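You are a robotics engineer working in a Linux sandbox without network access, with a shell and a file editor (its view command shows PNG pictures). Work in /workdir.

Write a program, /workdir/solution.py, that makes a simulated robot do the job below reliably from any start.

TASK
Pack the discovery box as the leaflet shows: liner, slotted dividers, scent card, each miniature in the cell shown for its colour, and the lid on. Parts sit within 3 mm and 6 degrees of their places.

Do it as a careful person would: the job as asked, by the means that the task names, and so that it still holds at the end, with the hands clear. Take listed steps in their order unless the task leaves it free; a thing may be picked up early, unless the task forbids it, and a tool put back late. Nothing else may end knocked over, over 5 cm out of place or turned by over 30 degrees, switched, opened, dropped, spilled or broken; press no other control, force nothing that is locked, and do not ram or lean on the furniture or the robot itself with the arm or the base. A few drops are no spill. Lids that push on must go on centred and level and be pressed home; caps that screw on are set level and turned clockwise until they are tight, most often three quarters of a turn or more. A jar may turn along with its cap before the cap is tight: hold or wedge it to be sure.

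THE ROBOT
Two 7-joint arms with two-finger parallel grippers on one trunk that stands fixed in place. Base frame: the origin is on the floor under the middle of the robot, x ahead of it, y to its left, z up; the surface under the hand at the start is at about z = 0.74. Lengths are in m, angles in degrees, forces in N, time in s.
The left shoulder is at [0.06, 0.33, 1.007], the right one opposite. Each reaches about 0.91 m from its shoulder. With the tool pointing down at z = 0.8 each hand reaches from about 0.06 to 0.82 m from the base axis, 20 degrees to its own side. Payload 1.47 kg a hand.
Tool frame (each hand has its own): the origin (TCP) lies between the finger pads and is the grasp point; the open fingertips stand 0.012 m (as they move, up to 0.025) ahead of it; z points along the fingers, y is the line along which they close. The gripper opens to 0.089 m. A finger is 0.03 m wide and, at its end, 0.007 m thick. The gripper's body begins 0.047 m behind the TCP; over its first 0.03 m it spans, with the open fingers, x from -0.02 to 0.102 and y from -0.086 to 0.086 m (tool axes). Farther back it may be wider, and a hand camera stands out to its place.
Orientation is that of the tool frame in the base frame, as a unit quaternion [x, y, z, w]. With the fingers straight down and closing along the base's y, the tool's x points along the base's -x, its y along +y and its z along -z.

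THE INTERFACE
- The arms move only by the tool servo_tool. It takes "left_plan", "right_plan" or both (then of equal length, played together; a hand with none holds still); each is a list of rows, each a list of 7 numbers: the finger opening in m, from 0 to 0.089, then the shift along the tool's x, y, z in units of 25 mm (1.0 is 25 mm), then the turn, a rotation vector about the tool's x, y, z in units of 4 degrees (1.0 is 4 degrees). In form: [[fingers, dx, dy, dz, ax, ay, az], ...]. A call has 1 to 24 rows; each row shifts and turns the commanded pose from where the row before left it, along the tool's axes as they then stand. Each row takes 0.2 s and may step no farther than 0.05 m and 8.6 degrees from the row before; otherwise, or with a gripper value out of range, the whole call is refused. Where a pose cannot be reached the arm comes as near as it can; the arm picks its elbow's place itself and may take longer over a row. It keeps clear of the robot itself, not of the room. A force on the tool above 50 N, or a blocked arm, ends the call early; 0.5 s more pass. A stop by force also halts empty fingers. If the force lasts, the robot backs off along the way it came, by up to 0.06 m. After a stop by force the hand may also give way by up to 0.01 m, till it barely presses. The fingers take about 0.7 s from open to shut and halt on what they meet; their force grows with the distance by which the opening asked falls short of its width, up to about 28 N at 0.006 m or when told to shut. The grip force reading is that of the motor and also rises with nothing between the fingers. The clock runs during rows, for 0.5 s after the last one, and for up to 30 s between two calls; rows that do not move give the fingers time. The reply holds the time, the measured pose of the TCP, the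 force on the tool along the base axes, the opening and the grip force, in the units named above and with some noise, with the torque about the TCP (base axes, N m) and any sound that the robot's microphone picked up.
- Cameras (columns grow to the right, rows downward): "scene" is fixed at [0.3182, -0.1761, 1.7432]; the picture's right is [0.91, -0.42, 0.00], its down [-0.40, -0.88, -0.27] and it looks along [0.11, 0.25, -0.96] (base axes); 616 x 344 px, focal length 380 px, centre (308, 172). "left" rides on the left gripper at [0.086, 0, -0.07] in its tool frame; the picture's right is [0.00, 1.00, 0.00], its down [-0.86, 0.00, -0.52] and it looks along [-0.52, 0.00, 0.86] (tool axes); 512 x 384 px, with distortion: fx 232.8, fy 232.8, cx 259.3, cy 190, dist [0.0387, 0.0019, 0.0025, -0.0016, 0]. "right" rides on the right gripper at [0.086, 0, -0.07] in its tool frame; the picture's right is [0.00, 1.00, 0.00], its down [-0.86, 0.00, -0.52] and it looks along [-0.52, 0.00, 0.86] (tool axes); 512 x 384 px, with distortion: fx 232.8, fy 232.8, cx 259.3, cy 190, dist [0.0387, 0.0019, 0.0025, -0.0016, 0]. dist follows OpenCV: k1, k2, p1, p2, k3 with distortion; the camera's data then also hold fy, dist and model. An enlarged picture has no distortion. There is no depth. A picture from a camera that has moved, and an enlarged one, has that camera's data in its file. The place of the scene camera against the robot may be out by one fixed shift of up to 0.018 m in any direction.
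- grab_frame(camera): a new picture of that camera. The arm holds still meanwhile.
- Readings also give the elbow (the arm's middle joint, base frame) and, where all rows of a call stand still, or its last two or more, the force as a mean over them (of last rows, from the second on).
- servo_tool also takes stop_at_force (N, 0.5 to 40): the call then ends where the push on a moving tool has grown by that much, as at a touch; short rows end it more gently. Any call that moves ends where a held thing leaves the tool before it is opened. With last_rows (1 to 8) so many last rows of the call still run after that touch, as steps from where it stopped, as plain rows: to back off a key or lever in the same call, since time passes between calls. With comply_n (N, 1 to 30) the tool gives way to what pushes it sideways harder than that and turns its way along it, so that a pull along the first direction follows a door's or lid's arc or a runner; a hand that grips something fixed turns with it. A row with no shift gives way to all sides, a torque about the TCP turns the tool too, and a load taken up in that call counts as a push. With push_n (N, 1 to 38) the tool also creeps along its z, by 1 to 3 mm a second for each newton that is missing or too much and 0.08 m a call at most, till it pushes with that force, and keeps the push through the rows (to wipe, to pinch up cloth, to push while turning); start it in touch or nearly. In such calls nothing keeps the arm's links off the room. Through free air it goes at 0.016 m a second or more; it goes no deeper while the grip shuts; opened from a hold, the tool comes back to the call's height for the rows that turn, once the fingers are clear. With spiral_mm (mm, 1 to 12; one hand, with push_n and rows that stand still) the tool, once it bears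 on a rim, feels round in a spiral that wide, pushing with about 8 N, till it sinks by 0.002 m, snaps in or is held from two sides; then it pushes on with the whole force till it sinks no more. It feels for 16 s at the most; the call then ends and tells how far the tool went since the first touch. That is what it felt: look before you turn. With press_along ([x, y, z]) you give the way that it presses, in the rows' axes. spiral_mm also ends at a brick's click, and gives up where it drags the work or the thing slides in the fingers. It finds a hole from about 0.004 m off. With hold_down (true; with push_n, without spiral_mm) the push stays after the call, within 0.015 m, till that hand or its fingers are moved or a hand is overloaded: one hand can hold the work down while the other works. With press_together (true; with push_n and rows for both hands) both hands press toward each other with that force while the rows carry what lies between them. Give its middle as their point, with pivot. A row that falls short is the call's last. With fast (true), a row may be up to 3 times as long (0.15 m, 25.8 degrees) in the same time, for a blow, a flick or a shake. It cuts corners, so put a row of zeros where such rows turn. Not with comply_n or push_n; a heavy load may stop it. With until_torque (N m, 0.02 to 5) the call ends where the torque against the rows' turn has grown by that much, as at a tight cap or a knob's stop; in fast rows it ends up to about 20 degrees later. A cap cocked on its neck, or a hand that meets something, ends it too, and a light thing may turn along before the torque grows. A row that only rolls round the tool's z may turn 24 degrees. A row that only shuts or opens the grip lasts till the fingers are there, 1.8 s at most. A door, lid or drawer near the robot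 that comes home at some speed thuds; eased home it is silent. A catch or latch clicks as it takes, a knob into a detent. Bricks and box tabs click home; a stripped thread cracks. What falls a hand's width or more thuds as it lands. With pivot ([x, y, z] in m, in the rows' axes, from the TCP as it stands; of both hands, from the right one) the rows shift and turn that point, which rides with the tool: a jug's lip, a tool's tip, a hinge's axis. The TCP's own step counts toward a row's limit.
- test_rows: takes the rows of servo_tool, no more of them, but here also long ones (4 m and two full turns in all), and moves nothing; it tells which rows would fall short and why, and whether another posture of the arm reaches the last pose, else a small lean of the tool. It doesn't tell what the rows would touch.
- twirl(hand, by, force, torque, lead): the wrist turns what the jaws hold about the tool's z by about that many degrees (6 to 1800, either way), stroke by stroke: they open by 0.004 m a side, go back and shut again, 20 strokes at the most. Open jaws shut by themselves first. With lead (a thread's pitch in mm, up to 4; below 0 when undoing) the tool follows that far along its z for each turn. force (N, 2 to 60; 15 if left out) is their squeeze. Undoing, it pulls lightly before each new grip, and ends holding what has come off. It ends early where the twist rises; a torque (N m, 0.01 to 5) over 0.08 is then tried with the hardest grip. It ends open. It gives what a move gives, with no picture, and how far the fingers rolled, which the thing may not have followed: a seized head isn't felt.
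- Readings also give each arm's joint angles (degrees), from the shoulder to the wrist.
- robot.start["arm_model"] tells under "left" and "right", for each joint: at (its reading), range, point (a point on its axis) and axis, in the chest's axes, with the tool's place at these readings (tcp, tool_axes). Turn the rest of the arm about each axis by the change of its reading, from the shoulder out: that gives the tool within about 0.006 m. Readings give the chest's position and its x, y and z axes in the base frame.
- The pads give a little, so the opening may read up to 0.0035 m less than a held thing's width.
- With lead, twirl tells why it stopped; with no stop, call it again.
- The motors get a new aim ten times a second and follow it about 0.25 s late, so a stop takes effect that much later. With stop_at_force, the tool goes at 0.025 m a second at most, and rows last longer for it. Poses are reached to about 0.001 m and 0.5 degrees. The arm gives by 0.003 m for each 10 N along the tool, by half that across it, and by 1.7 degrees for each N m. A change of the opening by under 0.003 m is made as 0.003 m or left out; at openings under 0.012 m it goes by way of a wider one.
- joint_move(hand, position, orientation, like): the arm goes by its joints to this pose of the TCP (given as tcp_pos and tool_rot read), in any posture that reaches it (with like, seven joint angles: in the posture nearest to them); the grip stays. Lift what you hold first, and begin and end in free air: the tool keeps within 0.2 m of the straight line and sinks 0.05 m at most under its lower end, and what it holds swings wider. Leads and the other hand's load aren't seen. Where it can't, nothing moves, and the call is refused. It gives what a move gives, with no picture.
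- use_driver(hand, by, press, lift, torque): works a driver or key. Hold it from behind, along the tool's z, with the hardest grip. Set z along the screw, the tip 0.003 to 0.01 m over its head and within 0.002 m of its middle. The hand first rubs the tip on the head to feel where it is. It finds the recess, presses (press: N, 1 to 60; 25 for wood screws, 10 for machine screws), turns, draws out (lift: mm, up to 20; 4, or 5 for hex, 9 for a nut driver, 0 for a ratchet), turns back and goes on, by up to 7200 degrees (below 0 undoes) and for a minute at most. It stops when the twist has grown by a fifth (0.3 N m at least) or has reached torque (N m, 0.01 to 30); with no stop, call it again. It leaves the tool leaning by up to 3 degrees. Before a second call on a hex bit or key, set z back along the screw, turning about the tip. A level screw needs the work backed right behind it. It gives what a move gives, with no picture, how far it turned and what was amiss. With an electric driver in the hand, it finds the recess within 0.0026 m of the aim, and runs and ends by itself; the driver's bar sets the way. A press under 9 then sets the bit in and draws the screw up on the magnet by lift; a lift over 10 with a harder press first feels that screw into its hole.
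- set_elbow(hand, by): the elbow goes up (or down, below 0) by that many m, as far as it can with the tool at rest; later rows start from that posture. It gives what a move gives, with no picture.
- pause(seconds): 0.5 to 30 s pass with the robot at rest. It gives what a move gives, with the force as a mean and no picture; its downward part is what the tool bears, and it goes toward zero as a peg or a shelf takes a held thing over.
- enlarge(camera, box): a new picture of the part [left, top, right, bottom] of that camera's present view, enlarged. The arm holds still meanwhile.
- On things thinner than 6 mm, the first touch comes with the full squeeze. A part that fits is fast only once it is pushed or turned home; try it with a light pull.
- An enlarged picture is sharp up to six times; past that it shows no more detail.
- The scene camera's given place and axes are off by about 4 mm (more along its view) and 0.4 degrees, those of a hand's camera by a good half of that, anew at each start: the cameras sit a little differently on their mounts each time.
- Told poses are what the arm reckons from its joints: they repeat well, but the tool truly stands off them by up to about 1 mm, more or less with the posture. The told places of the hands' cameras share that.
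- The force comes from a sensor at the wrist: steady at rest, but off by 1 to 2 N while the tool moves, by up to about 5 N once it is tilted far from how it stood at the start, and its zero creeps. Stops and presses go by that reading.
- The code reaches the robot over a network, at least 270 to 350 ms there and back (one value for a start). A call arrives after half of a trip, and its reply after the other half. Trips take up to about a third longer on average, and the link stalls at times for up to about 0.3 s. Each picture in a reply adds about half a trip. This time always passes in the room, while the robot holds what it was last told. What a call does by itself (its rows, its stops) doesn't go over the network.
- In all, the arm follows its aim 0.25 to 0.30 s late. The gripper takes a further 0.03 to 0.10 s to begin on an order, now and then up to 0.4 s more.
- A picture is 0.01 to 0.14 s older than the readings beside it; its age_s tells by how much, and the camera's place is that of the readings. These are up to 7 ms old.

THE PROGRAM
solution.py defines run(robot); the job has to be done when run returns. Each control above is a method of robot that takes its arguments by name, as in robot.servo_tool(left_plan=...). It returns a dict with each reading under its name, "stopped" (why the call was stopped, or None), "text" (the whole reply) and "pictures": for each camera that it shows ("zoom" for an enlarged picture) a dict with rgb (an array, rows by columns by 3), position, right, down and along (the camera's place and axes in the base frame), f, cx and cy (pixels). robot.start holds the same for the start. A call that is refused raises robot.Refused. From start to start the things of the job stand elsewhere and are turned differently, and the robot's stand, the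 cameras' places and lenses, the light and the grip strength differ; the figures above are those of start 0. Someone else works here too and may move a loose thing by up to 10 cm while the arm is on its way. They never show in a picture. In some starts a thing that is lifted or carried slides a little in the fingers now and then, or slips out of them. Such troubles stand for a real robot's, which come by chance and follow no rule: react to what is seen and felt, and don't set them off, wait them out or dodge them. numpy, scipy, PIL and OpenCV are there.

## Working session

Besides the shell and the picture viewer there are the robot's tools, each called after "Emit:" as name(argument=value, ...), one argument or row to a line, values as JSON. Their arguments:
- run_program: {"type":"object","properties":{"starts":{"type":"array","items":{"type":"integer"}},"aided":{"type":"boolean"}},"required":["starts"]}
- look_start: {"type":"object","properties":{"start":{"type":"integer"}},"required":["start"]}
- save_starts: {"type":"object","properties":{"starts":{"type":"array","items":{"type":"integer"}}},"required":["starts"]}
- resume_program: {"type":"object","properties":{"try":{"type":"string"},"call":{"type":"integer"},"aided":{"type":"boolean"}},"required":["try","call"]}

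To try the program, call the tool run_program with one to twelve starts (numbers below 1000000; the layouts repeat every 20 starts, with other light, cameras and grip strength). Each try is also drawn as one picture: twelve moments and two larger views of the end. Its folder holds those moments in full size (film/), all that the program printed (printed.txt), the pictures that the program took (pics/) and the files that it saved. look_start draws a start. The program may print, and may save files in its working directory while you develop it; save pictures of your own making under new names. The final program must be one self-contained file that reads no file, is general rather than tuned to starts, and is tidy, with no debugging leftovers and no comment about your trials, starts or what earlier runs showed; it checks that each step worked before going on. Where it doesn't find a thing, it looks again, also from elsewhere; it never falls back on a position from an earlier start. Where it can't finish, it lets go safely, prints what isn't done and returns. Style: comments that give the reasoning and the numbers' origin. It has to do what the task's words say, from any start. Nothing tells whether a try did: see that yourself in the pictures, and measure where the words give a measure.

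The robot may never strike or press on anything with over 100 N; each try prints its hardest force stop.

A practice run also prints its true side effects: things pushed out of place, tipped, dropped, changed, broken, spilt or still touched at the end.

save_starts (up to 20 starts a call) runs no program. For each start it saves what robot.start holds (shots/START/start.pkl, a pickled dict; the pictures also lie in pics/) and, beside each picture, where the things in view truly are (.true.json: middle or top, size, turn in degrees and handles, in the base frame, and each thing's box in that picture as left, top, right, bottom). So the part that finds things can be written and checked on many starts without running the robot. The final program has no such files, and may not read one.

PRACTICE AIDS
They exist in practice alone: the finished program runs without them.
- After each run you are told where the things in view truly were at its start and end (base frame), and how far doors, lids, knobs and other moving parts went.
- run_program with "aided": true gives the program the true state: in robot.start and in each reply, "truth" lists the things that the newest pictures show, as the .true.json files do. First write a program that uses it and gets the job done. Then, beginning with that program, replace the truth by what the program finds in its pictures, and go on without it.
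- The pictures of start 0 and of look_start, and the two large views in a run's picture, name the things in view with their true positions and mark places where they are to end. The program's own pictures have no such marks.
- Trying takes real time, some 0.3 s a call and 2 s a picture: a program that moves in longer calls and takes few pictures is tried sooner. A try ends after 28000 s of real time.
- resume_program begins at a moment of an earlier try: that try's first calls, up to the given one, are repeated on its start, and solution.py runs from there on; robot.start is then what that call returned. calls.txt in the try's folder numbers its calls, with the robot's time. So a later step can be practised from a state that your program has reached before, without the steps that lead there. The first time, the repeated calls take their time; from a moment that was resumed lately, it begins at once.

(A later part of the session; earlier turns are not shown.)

```bash
cd /workdir && ls && wc -l src/*.py && cat build.sh && cat exp0.py exp1.py
```

```text
__pycache__
build.sh
dev.py
drop.py
drop2.py
drop3.py
e1.py
e2.py
e_left.npy
e_right.npy
ed.py
exp0.py
exp1.py
exp2.py
exp3.py
exp4.py
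exp5.py
lg.py
lib0.py
linertest.py
linertest2.py
linertest3.py
m1.py
m2.py
m3.py
meas.py
mont.py
mt.py
old
pics
rec.py
runs
shim.py
shots
slide.py
solution.py
src
start0
sv
t1.py
t10.py
t11.py
t12.py
t13.py
t14.py
t15.py
t16.py
t17.py
t18.py
t19.py
t2.py
t20.py
t21.py
t22.py
t23.py
t24.py
t25.py
t26.py
t27.py
t28.py
t29.py
t3.py
t30.py
t31.py
t32.py
t33.py
t4.py
t5.py
t6.py
t7.py
t8.py
t9.py
tb.py
tools.py
v
   121 src/a_geom.py
   484 src/b_shapes.py
   475 src/c_vision.py
   243 src/d_arm.py
   104 src/dev_hooks.py
   855 src/e_job.py
  2282 total
#!/bin/bash
cd /workdir
if [ "$1" = final ]; then cat src/[a-z]_*.py > solution.py; else cat src/[a-z]_*.py src/dev_hooks.py $1 > solution.py; fi
python3 -m py_compile solution.py && wc -l solution.py

# ======================= experiment scaffolding
def _resumed(robot):
    import base64,zlib
    old=pickle.loads(zlib.decompress(base64.b64decode(_START)))
    for s in ('left','right'): old['pictures'][s]['rgb']=np.full((384,512,3),(180,153,115),np.uint8)
    now=robot.start
    spy=_Spy(robot); spy.start=old
    P=Packer(spy)
    for a in P.arms: a.reading=now; a.aim=a.pose
    return P,spy
def _where(arm,name='scent card'):
    r=arm.robot.grab_frame(camera='scene')
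    print('TRUE',[(t['centre'],t['yaw'],t['tilt']) for t in r['truth'] if t['name']==name])
_START='eJzVV31UFNcVB2QRqTGKHI9fUbQmJQaW2Q+WXWLy1hDzPCLEgESLrsuwzH7YZXfdnY2AYkgNKjkTk+poNDWWBo2xSehJrB6x6qwaQ4IfQbQ1npaIklApVrFJ7NFG7Zt5M7uzy+efzfwBb9/9vXfv+937m3enOnbLLxOjhKeKTWGG+2i3x0OVsnlMLE2V0+ziUzFRUbSjjMpKJpREgpOy0mba4jF73L6s5CWEUpOpT0UWFUFoU5NVSkKv0phElNvtNHvdtAAjCJVg5rH4D6EScRa3iyYttNnq9looDA6hgnt5V/j7M1odLhvlNdtIjxCjXq/H8zYv6fNI26IQ8exyt8NFJ5Mum5PiT6DVKDNSk9NUOqUB/dPxP1SqDKWWn+On9Cqlhh9r1coM0R/lLHGvxLFoDHwgmgwDfzgNoTaYErwOmz2cIm1GBjp8GqFUCwPEgkobAoaxJOcoTSQJ4wZhSdqsb5qwtQ+esCGCKEKcjmBKn6nUoag0mQJhOkKJEq9Sq4VQNWrepicwb1pVyKmMLIMB06DVGwS+eDpMCRY75aOTEVcO2uF2icVCqMTzi2VDZEpAslwIZokqSBGhxqdMFZeqQySKcyIVfFQmFtU1qmYWRokPM1Je06yJTYHgK9VjXeUX7kPQuK9l9av72yC4lRudtaleQTEPhdU2hi8oyW29tfdHCHrwlsG9gyaKSexd68LiILTXgGJ+Jqv9QcEPR2iBheDAn7c1Xf31bGZ0pByQrXE7/7zNjOklCsGTcU4AOwgQnVb+gYGJokvj0kvCUsjdt2KTcWGBhn9ggGwRo5EpBXNU/5+zl8atfwKCv9752/SWb4sh+P6rjz74XeFvEaVhksHwtuQlgYm6Dsi1FGz8Lnf5OMTtU8M/zzGdpphR4cIJJ6Z3CrhgCsb2oaRBaR0pV9ag6NGRSpNlYUwvscmKMLG35HAeCiX6n5ESkiexvqxanDHOP42eMygPE3BmAmSdVEIyFWJmG5ftnBT/dgzkLhfVrN/ctg0lIqnj8PmidYjZcC1i/ETd1e7J2WmQkwagZ/KH8UggKMkhSfJYAS7xz80U4UFyBPPM4CaR3PVNrYSjKCbe47DQfi/yxV9UCp+FclHCMD4YMDPO5S/zVChRjr2UsszvpB2k10tWsMxIs5dCiffRXr+FZjezjEJAssxwVymGbGZzomrY7OgSdj2bz6bkROcMq2HtBKMopSs8FL8kxqpnazdg6zAmehabl5c37wF6hD85UTRbUps9/v2MM0/mnfsN13501A7Nuz1cetuMuFe2RBtZZGYUQjpYe7pdzXuza+W+ZqHVq5Ia4JXK60Bx8g3VyrQ2TiJCWB1b6l7pGmDxdGd55e7Ui9yiJR9z13d2cgVbp230r+jgsGvS6XbZBlh9YzXIWHboHFgsnOAKKH7p+Snjlnfh1dFWFhqravE7I8ZSjn75jLh0YywV6BeFixG5sVFmHyr7XZVXYEPSKr905vBM9R/GO9WPHV+35yL4I0ttsJhauKaczNrZxbfA0PhLy57cfVVXBDBrPYBUFxIz92q4IfG35hG97VlHt7iogFvw+luuxLXtYGj8Segf995qzS1ZwIm7Ca7tL0Jj2QQ5ex6toFmRPVtA5NLK/5KQsaUOX1+HVWCPKZ/9ff+rq1vqgVAr08wAF08pEEkILx5FmbuUcrJMnJcsdZBoEMzUllfiZrSlT/IzsfxLe8iJmvq988WqhlaQ3Oo2Dz/bCJrVn36sdP17iIlib8eZt82nIhKVPbRE4Zrolg7O6QTJDTVREnrTqZfnclUmscJ+AomqwzeZ38+MIL1lZoxD6bLX8DmLIen+ru4J3TVTDr5wvc+ru/D4G0tTbqMr48uGpMorcymUOnT/UNILPUC1492M4kB4UQdM4vvZaKqWzfaNjZew1rpBsYsCEtY4EBZF6eGvyuC103DwBf6MEPxlCj+aGnHtDGzmTFXc3JdPbUKN39etG856noTgXI/b8axNj1fXH5jz++bAWtS78K3IlOchaEXt4b3vDmDzBalFOX4hddbO6wE0U1v3i/yF5JDMoV4z0P2vu9locFq4XivQIWPJckfwag3eicEB1yM/Y2fc6wcPNY2B4B+6yoff3Ho4goLm+yfLlt79CHJf7Gj33743HXI3hEbAj80dxbNrM3OaIOha4d84bWsB5OpOPY5ahRGYoa6kRMXh6HqEy/lsz813PoHgxNTXRsR8HS2uXrtq3s8Nx9DqpXc/vHTt6WC3gFfnSvzOi7j+0RnjfE5HKW4gavFDMcNQLyh24urmRXvWHUfsHFqWAVbf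gOATfA6KGSF0gPLmQ+IDgnw+WFd60DOOUpoNNSnzZFECKUppNsQv5bcX8Trbh1uyaz8gzTyOWrIjnvqLCU+hlqxYrM9QSwYFNSF9jceVF2zJ7Pv/v5VlPxqpKW5gTfVj/sN/17z54K0ZkGt/puiGZeprEJzh3zQ/nMDmxl81MmtSkPnyoqc/0FWOhuDLY0d2j9nRjs2XxHLkzpNjjXm79kLQkrfr/WMLm4dkbnv0uYT35hPo60EIMR+CT9P5Cs1Cx2vqV05ALifu5h0vnKO/CcHu8TO3E0dHRbwytotfhlyH75/7bHV3UOlTT5w/QY7F5jbxeKDz8z8ZFo8ugaD93rQHyrldOMBra795tKFTjYSDP4IgdxKJLv/ILLz6G2GsQ7jLu8C3XzwCQZZcToXzt5njbrOQM4ofnqFCtbfIdGRvxWzwjq/tkX1LVae1PzRpxUuU/UIv5QS7fNEJFfYREFKO6HrQgPx+v/J/XT+LZQ=='
def _card(a):
    r=a.robot.grab_frame(camera='scene')
    t=[t for t in r['truth'] if t['name']=='scent card']
    if not t: print('   card not seen'); return None
    t=t[0]
    print('   card',t['centre'],t['yaw'],t['tilt'],'c',_CALL[0])
    return upright(*(1000*np.array(t['centre'])),t['yaw'])
def scoop_poses(T,grip,SLANT=48,GAP=32):
    tool=T@grip
    edge=apply(tool,(0,0,finger_tip(1)-12)); axis=unit(np.cross(Z,tool[:3,2]))
    rise=SLANT+np.degrees(np.arcsin(tool[2,2]))
    under=pose(edge,rise*axis)@pose(-edge)@tool
    under=pose((GAP/2-3)*np.cross(under[:3,2],axis))@under
    across=2*((apply(T,CARD.extent.mean(0))-edge)@tool[:3,2])*tool[:3,2]
    return [under@pose((0,0,-25))]+[pose(across-apply(pose(turn=a*axis),across))@under for a in np.linspace(0,rise-5,8)]
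def run(robot):
    P,spy=_resumed(robot); a=P.left
    T=tool_down((385,87,807.5),169)
    a.move(raised(T,100),raised(T,30),opening=25); a.move(T); a.grip(0); U=upright(-60,-270,0)@T; U[:2,3]=(420,-20); a.move(raised(T,90),raised(U,90),raised(U,10)); a.feel_to(raised(U,-5),3,1); a.grip(25); a.move(raised(U,100),a.rest); a.untwist()
    C=_card(a)
    def stroke(C,tool,motion,gap):
        C=C.copy(); C[2,3]=740
        k=min((0,180),key=lambda k:sum(P.strain(a,C@m@tool@upright(yaw=k)) for m in (np.eye(4),motion)))
        tool=tool@upright(yaw=k); T=C@tool
        P.go(a,raised(T,12),gap); a.settle(); f0=a.force
        s=a.feel_to(raised(T,-4),2,0.7); z=a.pose[2,3]-T[2,3]
        a.play([raised(a.aim,-0.7)]*2); f1=a.force-f0
        E=raised(C@motion@tool,z-0.7)
        poses,_=a.path(a.aim,E,a.joints[6],5)
        st=a.play(poses,stop_at_force=5); print('stroke',gap,st,fmt(T),'touch %.1f'%z,f1,fmt(a.pose),a.force-f0)
        a.robot.enlarge(camera='left',box=[130,150,390,345])
        a.move(raised(a.aim,70)); P.park(a)
        return _card(a)
    P.table=Thing('table',Shape(),upright(600,-170,740)); P.table.shape.extent=block((-350,350),(-486,486),(0,0)); P.leaflet.pose=upright(668,-76,740,-86)
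    def push(C,yaw,d):
        half=(42.5,29)[yaw%180//90]; R=upright(yaw=yaw)
        return stroke(C,R@tool_down((-half-11.5,0,finger_tip(0)),90),R@upright(d+4)@inverse(R),0)
    C=push(C,0,20)
    C=stroke(C,tool_down((0,0,finger_tip(66)),0),upright(yaw=-102),66)
    C=push(C,0,120)
    C=push(C,0,120)
    C=push(C,0,C[0,3]-261)
    T=C@pose(turn=(90,0,0))@pose((0,0,-29))
    opts=[]
    for arm in P.arms:
      for z,lean in ((12,180),(46,0)):
        for turn in (0,180):
            g=CARD.pinch((32,0,z),0,lean)@upright(yaw=turn); ps=scoop_poses(T,g)
            opts.append((P.strain(arm,ps[1]),arm,g,ps)); print(arm.side,lean,turn,opts[-1][0],fmt(ps[1]),ps[1][:3,2].round(2),ps[1][:3,0].round(2))
    _,a,g,ps=cheapest(opts)
    P.go(a,raised(ps[0],60),32); a.move(ps[0]); print(a.feel_to(ps[1],3,2),a.joints); a.robot.grab_frame(camera=a.side); _card(a)
    a.move(*ps[2:],speed=5); a.robot.grab_frame(camera=a.side);_card(a)
    a.grip(0); print(a.gap); a.robot.grab_frame(camera=a.side);_card(a)
    a.move(raised(a.aim,60)); a.robot.grab_frame(camera=a.side);_card(a); print(apply(a.pose@inverse(g),(0,0,29)))
```

```bash
cd /workdir && cat src/a_geom.py src/b_shapes.py
```

```text
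import contextlib
import itertools
from functools import cache, cached_property

import cv2
import numpy as np
from scipy import ndimage, optimize
from scipy.spatial.transform import Rotation

# All lengths are mm and all angles degrees; metres appear only at the robot's interface.
TABLE = 740.0
WORKPLACE = (150, -650), (1000, 550)  # corners of all that either hand can reach or see well
X, Y, Z = np.eye(3)


class Trouble(Exception):
    """A step did not work; whoever catches it looks again and retries."""


class Dropped(Trouble):
    """What a hand held has left it."""


class Short(Trouble):
    """A hand did not get where it was sent."""


class Lost(Trouble):
    """Trying again will not help."""


# ---------------------------------------------------------------- poses (4 x 4 matrices)

def pose(position=(0, 0, 0), turn=(0, 0, 0)):
    """A pose from a position and a rotation vector."""
    T = np.eye(4)
    T[:3, :3] = Rotation.from_rotvec(np.radians(turn)).as_matrix()
    T[:3, 3] = position
    return T


def upright(x=0.0, y=0.0, z=0.0, yaw=0.0):
    return pose((x, y, z), (0, 0, yaw))


def tool_down(position, yaw, lean=0.0):
    """Fingers down and the camera on the side that `yaw` points away from. With `lean` the
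    fingers swing toward the camera's side, which brings the camera over them."""
    return upright(*position, yaw) @ pose(turn=(0, 180 + lean, 0))


def finger_tip(gap):
    """How far the fingertips stand ahead of the TCP; the fingers swing on links."""
    return np.interp(gap, (0, 20, 50, 89), (24.4, 25.1, 22.5, 12))


def raised(T, height):
    return upright(z=height) @ T


def inverse(T):
    return np.linalg.inv(T)


def apply(T, points):
    return np.asarray(points, float) @ T[:3, :3].T + T[:3, 3]


def turn_of(T):
    return np.degrees(Rotation.from_matrix(T[:3, :3]).as_rotvec())


def difference(A, B):
    """How far apart two poses are, as (mm, degrees)."""
    D = inverse(A) @ B
    return np.linalg.norm(D[:3, 3]), np.linalg.norm(turn_of(D))


def is_near(A, B, distance, angle):
    return np.linalg.norm(A[:3, 3] - B[:3, 3]) < distance and difference(A, B)[1] < angle


def yaw_of(T):
    """Heading of a thing or a tool, read from its y axis, which a lean leaves level."""
    return np.degrees(np.arctan2(-T[0, 1], T[1, 1]))


def tilt_of(T):
    return np.degrees(np.arccos(np.clip(T[2, 2], -1, 1)))


def wrap(angle):
    return (angle + 180) % 360 - 180


def unit(v):
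    return v / np.maximum(np.linalg.norm(v, axis=-1, keepdims=True), 1e-9)


def block(x, y, z):
    """A solid block from its three (low, high) ranges."""
    return np.sort(np.array([x, y, z], float), axis=1).T


def corners_of(solid, margin=0.0):
    return np.array(list(itertools.product(*zip(solid[0] - margin, solid[1] + margin))))


def hidden(points, eye, solids):
    """Which points have one of the (pose, block) solids between them and the eye."""
    out = np.zeros(len(points), bool)
    for T, (low, high) in solids:
        into = inverse(T)
        p = apply(into, points)
        ray = apply(into, eye) - p
        ray[np.abs(ray) < 1e-9] = 1e-9
        a, b = (low - p) / ray, (high - p) / ray
        enter, leave = np.minimum(a, b).max(1), np.maximum(a, b).min(1)
        out |= (leave > np.maximum(enter, 0.002)) & (enter < 1)
    return out

# ---------------------------------------------------------------- the parts of the kit
# Their sizes were measured by fitting these outlines to close-ups from several sides.

def edge(start, end, inward, channel, sign=1, radius=0.0, step=2.5):
    """Sample points along an edge. `inward` points to the part's side of it, where the picture's
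    `channel` is higher (sign 1), lower (-1) or just different (0). With a radius, the line is the
    axis of a rounding, whose outline depends on the view."""
    start, end = np.array(start, float), np.array(end, float)
    count = max(1, round(np.linalg.norm(end - start) / step))
    along = unit(end - start)
    return [(*(start + (end - start) * (i + 0.5) / count), *along, *inward,
             CHANNELS.index(channel), sign, radius) for i in range(count)]


def placed(T, outline, eye):
    """The edges of outline(eye) for something that stands at T."""
    R = T[:3, :3]
    return [(*apply(T, e[:3]), *R @ e[3:6], *R @ e[6:9], *e[9:])
            for e in outline(apply(inverse(T), eye))]


def four_sides(eye, one_side):
    """The edges of one_side(k, eye), which describes side k as if it faced +y, on all sides."""
    return [e for k in range(4)
            for e in placed(upright(yaw=90 * k), lambda local: one_side(k, local), eye)]


def walls(outer, inner, height):
    """Four walls from the outer and inner (x low, x high, y low, y high)."""
    return [block((outer[0], inner[0]), outer[2:], (0, height)),
            block((inner[1], outer[1]), outer[2:], (0, height)),
            block(outer[:2], (outer[2], inner[2]), (0, height)),
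            block(outer[:2], (inner[3], outer[3]), (0, height))]


def square_ring(inner, outer):
    return lambda x, y: (np.maximum(abs(x), abs(y)) >= inner) & (np.maximum(abs(x), abs(y)) < outer)


def round_ring(inner, outer):
    return lambda x, y: (np.hypot(x, y) >= inner) & (np.hypot(x, y) < outer)


def strips(x_from, x_to, y_middles, half_width):
    """Strips along x, on both sides of the y axis."""
    return lambda x, y: ((abs(x) >= x_from) & (abs(x) < x_to)
                         & np.any([abs(y - middle) < half_width for middle in y_middles], 0))


class Shape:
    """A kind of part, with its origin under its middle.

    extent        the block that holds it
    solids        blocks that hide what lies behind them
    outline(eye)  the edges that show from `eye`, for measuring its pose
    pattern       (weight, colours, height, region) terms by which it is spotted on the table
    grips(lean)   tool poses that hold it; the fingers then read `width`"""

    turns = range(0, 90, 4)  # headings at which the pattern is tried
    guesses = (0, 90)  # further turns that only the outline can tell apart
    symmetry = 2  # in how many headings it looks and fits the same
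    spread = (2, 2, 1.2, 1, 1, 2)  # of a spotted pose; it may stand on the edge of the 2 mm mat
    leans = (0,)
    mouth = 40.0  # how far above home its foot meets the seat: the liner's height
    peek = (0, 0, 0)  # where it hovers, in the tool's axes, while it and its seat are measured
    wide = False  # so wide that it hides its seat when it is right over it
    slotted = 0
    push = 3.0  # N with which it is set home
    loose = 0  # up to what height above home it may be let go, to be pressed home afterwards
    colours = ()  # those that could be taken for another part's
    least_upright = 0.5  # cosine of the tilt up to which it is sought after a fall

    @cached_property
    def marks(self):
        """The pattern as (weight, colour, points), to try it in any attitude."""
        x, y = np.random.default_rng(0).uniform(-80, 80, (2, 3000))
        return [(weight, colour, np.c_[x, y, np.full(len(x), height)][region(x, y)][:40])
                for weight, colour, height, region in self.pattern]

    @property
    def bulk(self):
        """The blocks that a hand must keep out of."""
        return self.solids

    def span(self, grip):
        """What the fingers read when they hold it by this grip."""
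        return self.width

    def beyond(self, grip):
        """How much deeper than the grip the fingers may feel their way."""
        return 0

    def reach_down(self, grip):
        """How far below its top the fingertips are."""
        return self.height - apply(grip, [(x, 0, finger_tip(self.width)) for x in (-15, 15)])[:, 2].min()

    def suits(self, grip):
        """Whether it can be set into its seat by this grip."""
        return True

    def stop_short(self, grip):
        """How far above home the fingers have to let go of it."""
        return 0

    def pinch(self, tips, yaw, lean=0.0):
        """The tool pose that has the middle of the fingertips at `tips`."""
        return tool_down(tips, yaw, lean) @ pose((0, 0, -finger_tip(self.width)))


class Box(Shape):
    half, height, wall, floor = (58.5, 61.4), 30.0, 3.0, 3.5
    extent = block((-58.5, 58.5), (-61.4, 61.4), (0, 30))
    solids = walls((-57.5, 57.5, -60.4, 60.4), (-55.8, 55.8, -58.7, 58.7), 29)
    pattern = [(0.6, "maroon", 18, square_ring(45, 58)), (0.4, "maroon", 18, square_ring(0, 30)),
               (-0.7, "maroon", 18, square_ring(66, 76)), (-1, "gold", 40, square_ring(0, 20))]

    def outline(self, eye):
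        def side(k, eye):
            out, r = self.half[1 - k % 2], 1.0
            top, inner = self.height - r, out - self.wall
            if eye[1] > out:
                return edge((-52, out - r, r), (52, out - r, r), Z, "maroon", radius=r)
            return (edge((-54, out - r, top), (54, out - r, top), -Y - Z, "maroon", radius=r)
                    + edge((-50, inner, self.floor), (50, inner, self.floor), Y, "any", 0, step=5))
        return four_sides(eye, side)


class Liner(Shape):
    """Origin under the middle of the nine cells; the card's pocket is on the +y side."""
    height, inner, groove_end, pitch, width = 40.0, 48.5, 51.5, 33.0, 6.0
    pocket = (54.2, 57.5)
    offset = 2.9  # from the cells' middle to the middle of the outer walls
    extent = block((-54.5, 54.5), (-54.5, 60.3), (0, 40))
    solids = walls((-54.2, 54.2, -54.2, 60), (-48.8, 48.8, -48.8, 48.8), 39.7)
    pattern = [(1.2, "white", 41, square_ring(50, 55)), (-0.7, "white", 41, square_ring(0, 35)),
               (-0.5, "white", 41, square_ring(62, 70))]
    guesses, symmetry, colours = (0, 90, 180, 270), 1, ["white"]
    mouth, peek, wide, loose = Box.height - Box.floor, (-40, 0, 0), True, 9

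    def outline(self, eye):
        top, inner = self.height, self.inner

        def side(k, eye):
            edges = []
            for a, b in ((-46, -20), (-13, 13), (20, 46)):
                edges += edge((a, inner, top), (b, inner, top), Y, "light")
            for x in (-self.pitch / 2, self.pitch / 2):
                edges += edge((x - 1, self.groove_end, top), (x + 1, self.groove_end, top), Y, "light")
                if eye[1] < 0 and abs(eye[0] - x) < -0.6 * eye[1]:
                    for s in (-1, 1):
                        edges += edge((x + 1.4 * s, inner, 5), (x + 1.4 * s, inner, 34), s * X,
                                      "light", step=5)
            if k == 0:
                for y, inward in zip(self.pocket, (-Y, Y)):
                    edges += edge((-46, y, top), (46, y, top), inward, "light")
            return edges
        return four_sides(eye, side)

    def grips(self, lean):
        """By the middle of a plain wall, deep enough to hold it level even if it slides."""
        return [upright(yaw=wall) @ self.pinch((0, -self.groove_end, self.height - 18), yaw)
                for wall in (-90, 0, 90) for yaw in (0, 180)]

    def suits(self, grip):
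        """On less than 4 of the pads, its weight tips it."""
        return self.reach_down(grip) > 9

    def stop_short(self, grip):
        """The outer finger stays 1 over the box's rim."""
        return max(self.reach_down(grip) - (self.height - self.mouth - 1), 0)


CELLS = [(x * Liner.pitch, y * Liner.pitch) for y in (1, 0, -1) for x in (-1, 0, 1)]


class Plate(Shape):
    """A divider or the card, standing on edge along x. A divider is `slotted` from above (1) or
    from below (-1). The fingers reach `depth` down it; their pads begin 5 from the tips."""
    guesses, least_upright = (0,), 0.0

    def __init__(self, length, width, height, depth, colour, channel, slotted=0, peek=(0, 0, 0)):
        self.length, self.width, self.height, self.depth = length, width, height, depth
        self.colour, self.channel, self.slotted, self.peek = colour, channel, slotted, peek
        self.extent = block((-length / 2, length / 2), (-width / 2, width / 2), (0, height))
        self.solids = [self.extent + [[0.3], [-0.3]]]
        self.colours = ["charcoal" if colour == "black" else colour]
        self.upside_down = pose((0, 0, height), (180, 0, 0))
        self.loose = 28 if slotted else 0  # then a divider is 12 into its grooves

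    @cached_property
    def marks(self):
        """Its colour all over its face, and another one 4 beyond its edges."""
        def grid(margin):
            x, z = np.meshgrid(np.linspace(-1, 1, 13) * (self.length / 2 + margin),
                               np.linspace(-margin, self.height + margin, 5))
            return np.dstack([x, 0 * x, z])
        rim = np.vstack([grid(4)[[0, -1]].reshape(-1, 3), grid(4)[:, [0, -1]].reshape(-1, 3)])
        return [(1, *self.colours, grid(-2.5).reshape(-1, 3)), (-0.7, *self.colours, rim)]

    def outline(self, eye):
        low, high = self.extent
        middle = (low + high) / 2
        edges = []
        for axis in range(3):
            i, j = [k for k in range(3) if k != axis]
            for si, sj in itertools.product((0, 1), repeat=2):
                start = middle.copy()
                start[i], start[j] = self.extent[si, i], self.extent[sj, j]
                outward, end = np.sign(start - middle), start.copy()
                facing = ((eye - start) * outward > 0).sum()
                if axis != 1 and facing == 1:
                    start[axis], end[axis] = low[axis] + 1.5, high[axis] - 1.5
                    edges += edge(start, end, -outward, self.channel, step=1.5)
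                elif axis == 1 and facing and abs(eye[1]) < 15:
                    # Seen edge-on, only these short edges tell where it ends, so they count often.
                    start[1], end[1] = -0.1, 0.1
                    look = (self.channel, 1) if facing == 1 else ("any", 0)
                    edges += 12 * edge(start, end, -outward, *look)
        return [e for e in edges if abs(abs(e[0]) - Liner.pitch / 2) > 3.5]

    def grips(self, lean):
        return [self.pinch((0, 0, self.height - self.depth), yaw) for yaw in (0, 180)]

    def top_grips(self):
        """Shallower ones along its upper edge, for where there is less room."""
        return [self.pinch((x, 0, self.height - 12), yaw) for x in (0, -20, 20) for yaw in (0, 180)]

    def fallen_grips(self):
        """By its faces from all round; a divider, which is stiff, also across its long edges near
        one end, with the camera on that side so that it sees the rest."""
        grips = self.grips(0) + self.top_grips()
        end, top = self.length / 2 - 10, self.height - 9
        places = [(end, top, 45), (end, top, 70), (end, self.height / 2, 90), (end, 9, 110),
                  (end, 9, 135), (end, 9, 160), (20, 10, 180), (0, 10, 180)]
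        for (x, z, lean), side, turn in itertools.product(places, (0, 180), (0, 180)):
            grips.append(upright(yaw=side) @ self.pinch((x, 0, z), 0, lean) @ upright(yaw=turn))
        for x, side, face, tilt, lean in itertools.product(
                (38, 22) if self.slotted else (), (0, 180), (-90, 90), (-20, 0, 20), (-25, 0, 25)):
            over = pose((x, 0, self.height / 2), (face + tilt, 0, 0))
            grips.append(upright(yaw=side) @ over @ tool_down((0, 0, 2), 180, lean)
                         @ pose((0, 0, -finger_tip(self.height))))
        return grips

    def span(self, grip):
        return self.width if abs(grip[1, 1]) > 0.7 else self.height

    def beyond(self, grip):
        """Across its edges, the fingers feel on down to what it lies on."""
        return 0 if self.span(grip) == self.width else 4 + self.height / 2 * abs(grip[1, 1])

    def suits(self, grip):
        return grip[2, 2] < -0.95 and abs(grip[0, 3]) < 28

    def stop_short(self, grip):
        """The fingers that hold a yellow divider do not fit between the black ones."""
        return self.reach_down(grip) if self.slotted < 0 else 0


# A divider stands 26 out of the rack, and the card 18 out of its pocket.
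BLACK_DIVIDER = Plate(102, 2, 36, 21, "black", "black", slotted=1)
YELLOW_DIVIDER = Plate(102, 2, 36, 17, "gold", "yellow", slotted=-1)
# It would not show against the white wall that it goes into, so it is measured beside it.
CARD = Plate(85, 1, 58, 17, "white", "light", peek=(0, 20, 0))


class Rack(Shape):
    """A wooden block on a wooden table: it is known by the plates that still stand in it."""
    extent = block((-63, 63), (-78, 78), (0, 22))
    slots = (-60, -30, 0, 30, 60)
    turns, guesses, symmetry = range(0, 360, 4), (0,), 1

    def __init__(self, stock):
        self.stock = stock

    @property
    def plates(self):
        return [(thing.shape, thing.local) for thing in self.stock
                if getattr(thing.carrier, "shape", None) is self]

    @property
    def solids(self):
        return [self.extent] + [plate.extent + T[:3, 3] + [[0.3], [-0.3]] for plate, T in self.plates]

    @property
    def bulk(self):
        return [self.extent]

    @property
    def pattern(self):
        filled = {T[1, 3]: plate.colour for plate, T in self.plates}
        terms = []
        for y in self.slots:
            colour, height = (filled[y], 35) if y in filled else ("black", 22)
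            terms += [(0.4, colour, height, strips(0, 48, [y], 2)),
                      (-0.3, colour, height, strips(58, 66, [y], 4)),
                      (-0.15, colour, height, strips(0, 48, [y - 15, y + 15], 2))]
        return terms

    def outline(self, eye):
        return [e for plate, T in self.plates for e in placed(T, plate.outline, eye)]


class Miniature(Shape):
    """A clear glass block with a coloured core, a label on each side and a round cap."""
    half, middle, height, width, cap_top = 14.5, 18.0, 56.0, 15.2, 7.1
    extent = block((-14.5, 14.5), (-14.5, 14.5), (0, 56))
    solids = [block((-9, 9), (-9, 9), (3, 30)), block((-4.9, 4.9), (-4.9, 4.9), (33, 55.5))]
    bulk = [block((-14.5, 14.5), (-14.5, 14.5), (0, 36)), block((-7.6, 7.6), (-7.6, 7.6), (36, 56))]
    # (0 for its colour or 1 for white, normal, corners) of the cap, the core's ends and sides,
    # and the labels
    faces = [(0, None, np.array([(7.5 * np.cos(a), 7.5 * np.sin(a), z)
                                 for a in np.arange(8) * np.pi / 4 for z in (38, 56)]))]
    faces += [(0, s * Z, corners_of(block((-11, 11), (-11, 11), (z, z)))) for s, z in ((1, 34), (-1, 4))]
    faces += [(layer, apply(upright(yaw=yaw), Y), apply(upright(yaw=yaw), corners_of(side)))
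              for yaw in range(0, 360, 90)
              for layer, side in ((0, block((-11, 11), (12, 12), (4, 33))),
                                  (1, block((-10, 10), (14.7, 14.7), (12.5, 23.5))))]
    lying = pose((-middle, 0, half), (0, 90, 0))  # from the spot under its middle, cap toward +x
    turns, guesses, symmetry = (0,), range(0, 90, 15), 4
    spread = (1.5, 1.5, 1, 2, 2, 5)
    leans = (0, 10, 20, 33, 48)

    def __init__(self, colour):
        self.colour = colour
        self.colours = [colour, "gold"] if colour in ("yellow", "orange") else [colour]
        self.pattern = [(0.5, colour, 54, round_ring(0, 6)), (0.5, colour, 32, round_ring(0, 11)),
                        (-2, colour, 32, round_ring(26, 36))]

    def outline(self, eye):
        def side(k, eye):
            edges = []
            if 36 - eye[2] < eye[1] < 25:  # the rounded top edges of the core and the glass
                edges += edge((-7, 9, 31.3), (7, 9, 31.3), -Y - Z, "any", 0, radius=3, step=1)
            if abs(eye[1]) < 25 and eye[2] > 36:
                edges += edge((-9, 13, 34.3), (9, 13, 34.3), -Y - Z, "any", 0, radius=1.5, step=2)
            facing = unit(eye - (0, self.half, self.middle))[1]
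            if facing > 0.15:  # the label, which fades when it is seen at a flat angle
                step = max(0.65 / facing, 1)
                for s in (-1, 1):
                    z = self.middle + 5.5 * s
                    edges += edge((-9, 14.7, z), (9, 14.7, z), -s * Z, "light", step=step)
                    edges += edge((10 * s, 14.7, 13), (10 * s, 14.7, 23), -s * X, "light", step=0.7 * step)
            return edges
        edges = four_sides(eye, side)
        for angle in np.radians(np.arange(0, 360, 6)):
            out = np.array([np.cos(angle), np.sin(angle), 0])
            if (out @ eye < 0.3 * np.hypot(*eye[:2])) == (eye[2] > self.height) or np.hypot(*eye[:2]) < 25:
                point, along = self.cap_top * out + self.height * Z, np.cross(Z, out)
                edges += edge(point - 0.1 * along, point + 0.1 * along, Z - out, "any", 0)
        if np.hypot(*eye[:2]) > abs(eye[2] - self.height):  # from the side, the cap's flanks show
            for s in (-1, 1):
                edges += edge(41 * Z, 54 * Z, s * np.cross(Z, eye), "any", 0, self.width / 2, step=1)
        return edges

    def grips(self, lean):
        """By the cap, 14 deep. Leaning fingers move up and along, so that the lower corner of
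        their 30 wide tips still clears the liner's top at 40."""
        slope = np.sin(np.radians(lean))
        return [self.pinch((0, 0, 42 + 6 * slope ** 0.5), yaw, lean) @ pose((12 * slope, 0, 0))
                for yaw in range(0, 360, 15)]

    def fallen_grips(self):
        """Across the glass from all round, across the cap, or from end to end. When it lies, the
        lower corner of the fingertips stays 5 or more over what it lies on."""
        grips = []
        for yaw, lean in itertools.product(range(0, 360, 90), (0, 30, 55, 90, 125, -35, -65, -90, -145)):
            past_axis = np.sign(lean) * max(7.5 - 15 * abs(np.cos(np.radians(lean))), -3)
            grips.append(upright(yaw=yaw) @ self.pinch((-past_axis, 0, self.middle - 1), 0, lean))
        for yaw, lean in itertools.product(range(0, 360, 45), (-90, 90)):
            grips.append(self.pinch((0, 0, self.height - 3), yaw, lean) @ pose((0, 0, 6)))
            grips.append(self.pinch((0, 0, self.height / 2), yaw, lean) @ upright(0, 0, 5, 90))
        return grips

    def span(self, grip):
        if abs(grip[2, 1]) > 0.5:
            return self.height
        return self.width if apply(grip, (0, 0, finger_tip(20)))[2] > 36 else 2 * self.half


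class Lid(Shape):
    """Too wide for the fingers, so it is held by its bow, which lies along x."""
    half, height, ribbon, width, colours = Box.half, 40.0, 8.2, 20.0, ["gold", "maroon"]
    mouth, peek, wide, push = Liner.height + Box.floor - Box.height, (-50, 0, 0), True, 10.0
    extent = block((-58.5, 58.5), (-61.4, 61.4), (0, 59))
    solids = [block((-58, 58), (-61, 61), (0.5, 39.5)), block((-37, 37), (-10.5, 10.5), (40, 59))]

    @property
    def pattern(self):
        def ribbons(x, y):
            return square_ring(0, 57)(x, y) & (np.minimum(abs(x), abs(y)) < 7)

        def quarters(x, y):
            return square_ring(0, 57)(x, y) & (np.minimum(abs(x), abs(y)) > 11)
        return [(0.7, "gold", 40, ribbons), (0.3, "maroon", 40, quarters), (-0.7, "gold", 40, quarters)]

    def outline(self, eye):
        def side(k, eye):
            out, top, edges = self.half[1 - k % 2], self.height, []
            for s in (-1, 1):
                ends = (s * 11, out, top), (s * 56, out, top)
                edges += edge(*ends, -Y, "maroon") if eye[1] < out else edge(*ends, -Y, "any", 0)
                edges += edge((s * self.ribbon, 12, top), (s * self.ribbon, out - 2, top), s * X,
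                              "maroon")
                if eye[1] > out + 10:
                    edges += edge((s * 11, out, 0), (s * 56, out, 0), Z, "any", 0, step=5)
            return edges
        return four_sides(eye, side)

    def grips(self, lean):
        return [self.pinch((0, 0, self.height + 2.5), yaw) for yaw in (0, 180)]


class Leaflet(Shape):
    """A board of 420 x 300 that leans back by 30 degrees; the origin is under its lower edge."""
    extent = block((-210, 210), (0, 400), (0, 264))
    solids, bulk = [], [block((-210, 210), (0, 400), (0, 4))]  # only its foot
    board = pose((0, 0, 4), (-30, 0, 0))
    plan = pose((101.6, 0, 45.2))  # the drawing "from above", on the board
    scale = 0.556  # of that drawing
    pattern = [(0.6, "white", 4, strips(0, 205, [10], 10)), (0.2, "wood", 4, strips(0, 205, [-13], 9)),
               (0.2, "wood", 4, strips(218, 238, [5], 15)), (-0.3, "white", 4, strips(0, 205, [-13], 9)),
               (-0.3, "white", 4, strips(218, 238, [0], 10))]
    turns = range(-120, -59, 2)  # it faces the robot

    def drawn(self, x, y):
        """Where the drawing shows the point x, y of the box; it has the card at the top."""
        return apply(self.board @ self.plan, (self.scale * x, 0, self.scale * y))

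    def outline(self, eye):
        corners = [self.drawn(sx * Box.half[0], sy * Box.half[1])
                   for sx, sy in ((-1, -1), (1, -1), (1, 1), (-1, 1))]
        return [e for a, b in zip(corners, corners[1:] + corners[:1])
                for e in edge(a, b, self.drawn(0, 0) - (a + b) / 2, "light", -1)]


class Thing:
    """A part whose pose is kept relative to what carries it: the table (None), another part or
    an arm."""

    def __init__(self, name, shape, T=None, carrier=None):
        self.name, self.shape, self.local, self.carrier = name, shape, T, carrier
        self.settled = True  # it stands on the table as far as is known
        self.taken_from = None

    @property
    def known(self):
        return self.local is not None and getattr(self.carrier, "known", True)

    @property
    def pose(self):
        return self.local if self.carrier is None else self.carrier.pose @ self.local

    @pose.setter
    def pose(self, T):
        self.local = T if self.carrier is None else inverse(self.carrier.pose) @ T

    def ride_on(self, carrier):
        T = self.pose
        self.carrier = carrier
        self.pose = T

    def solids(self):
        return [(self.pose, solid) for solid in self.shape.solids]

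    def distance(self, points, blocks=None):
        """How near the nearest of the points comes to its bulk or other blocks; negative inside."""
        local = apply(inverse(self.pose), points)
        return min(np.maximum(low - local, local - high).max(-1).min()
                   for low, high in blocks or self.shape.bulk)

    @property
    def middle(self):
        return apply(self.pose, self.shape.extent.mean(0))

    def corners(self, margin=0.0):
        return apply(self.pose, corners_of(self.shape.extent, margin))

    def inset(self, points):
        """How far inside its footprint the points are; negative outside."""
        flat = apply(inverse(self.pose), points)[..., :2]
        low, high = self.shape.extent[:, :2]
        return np.minimum(flat - low, high - flat).min(-1)
```

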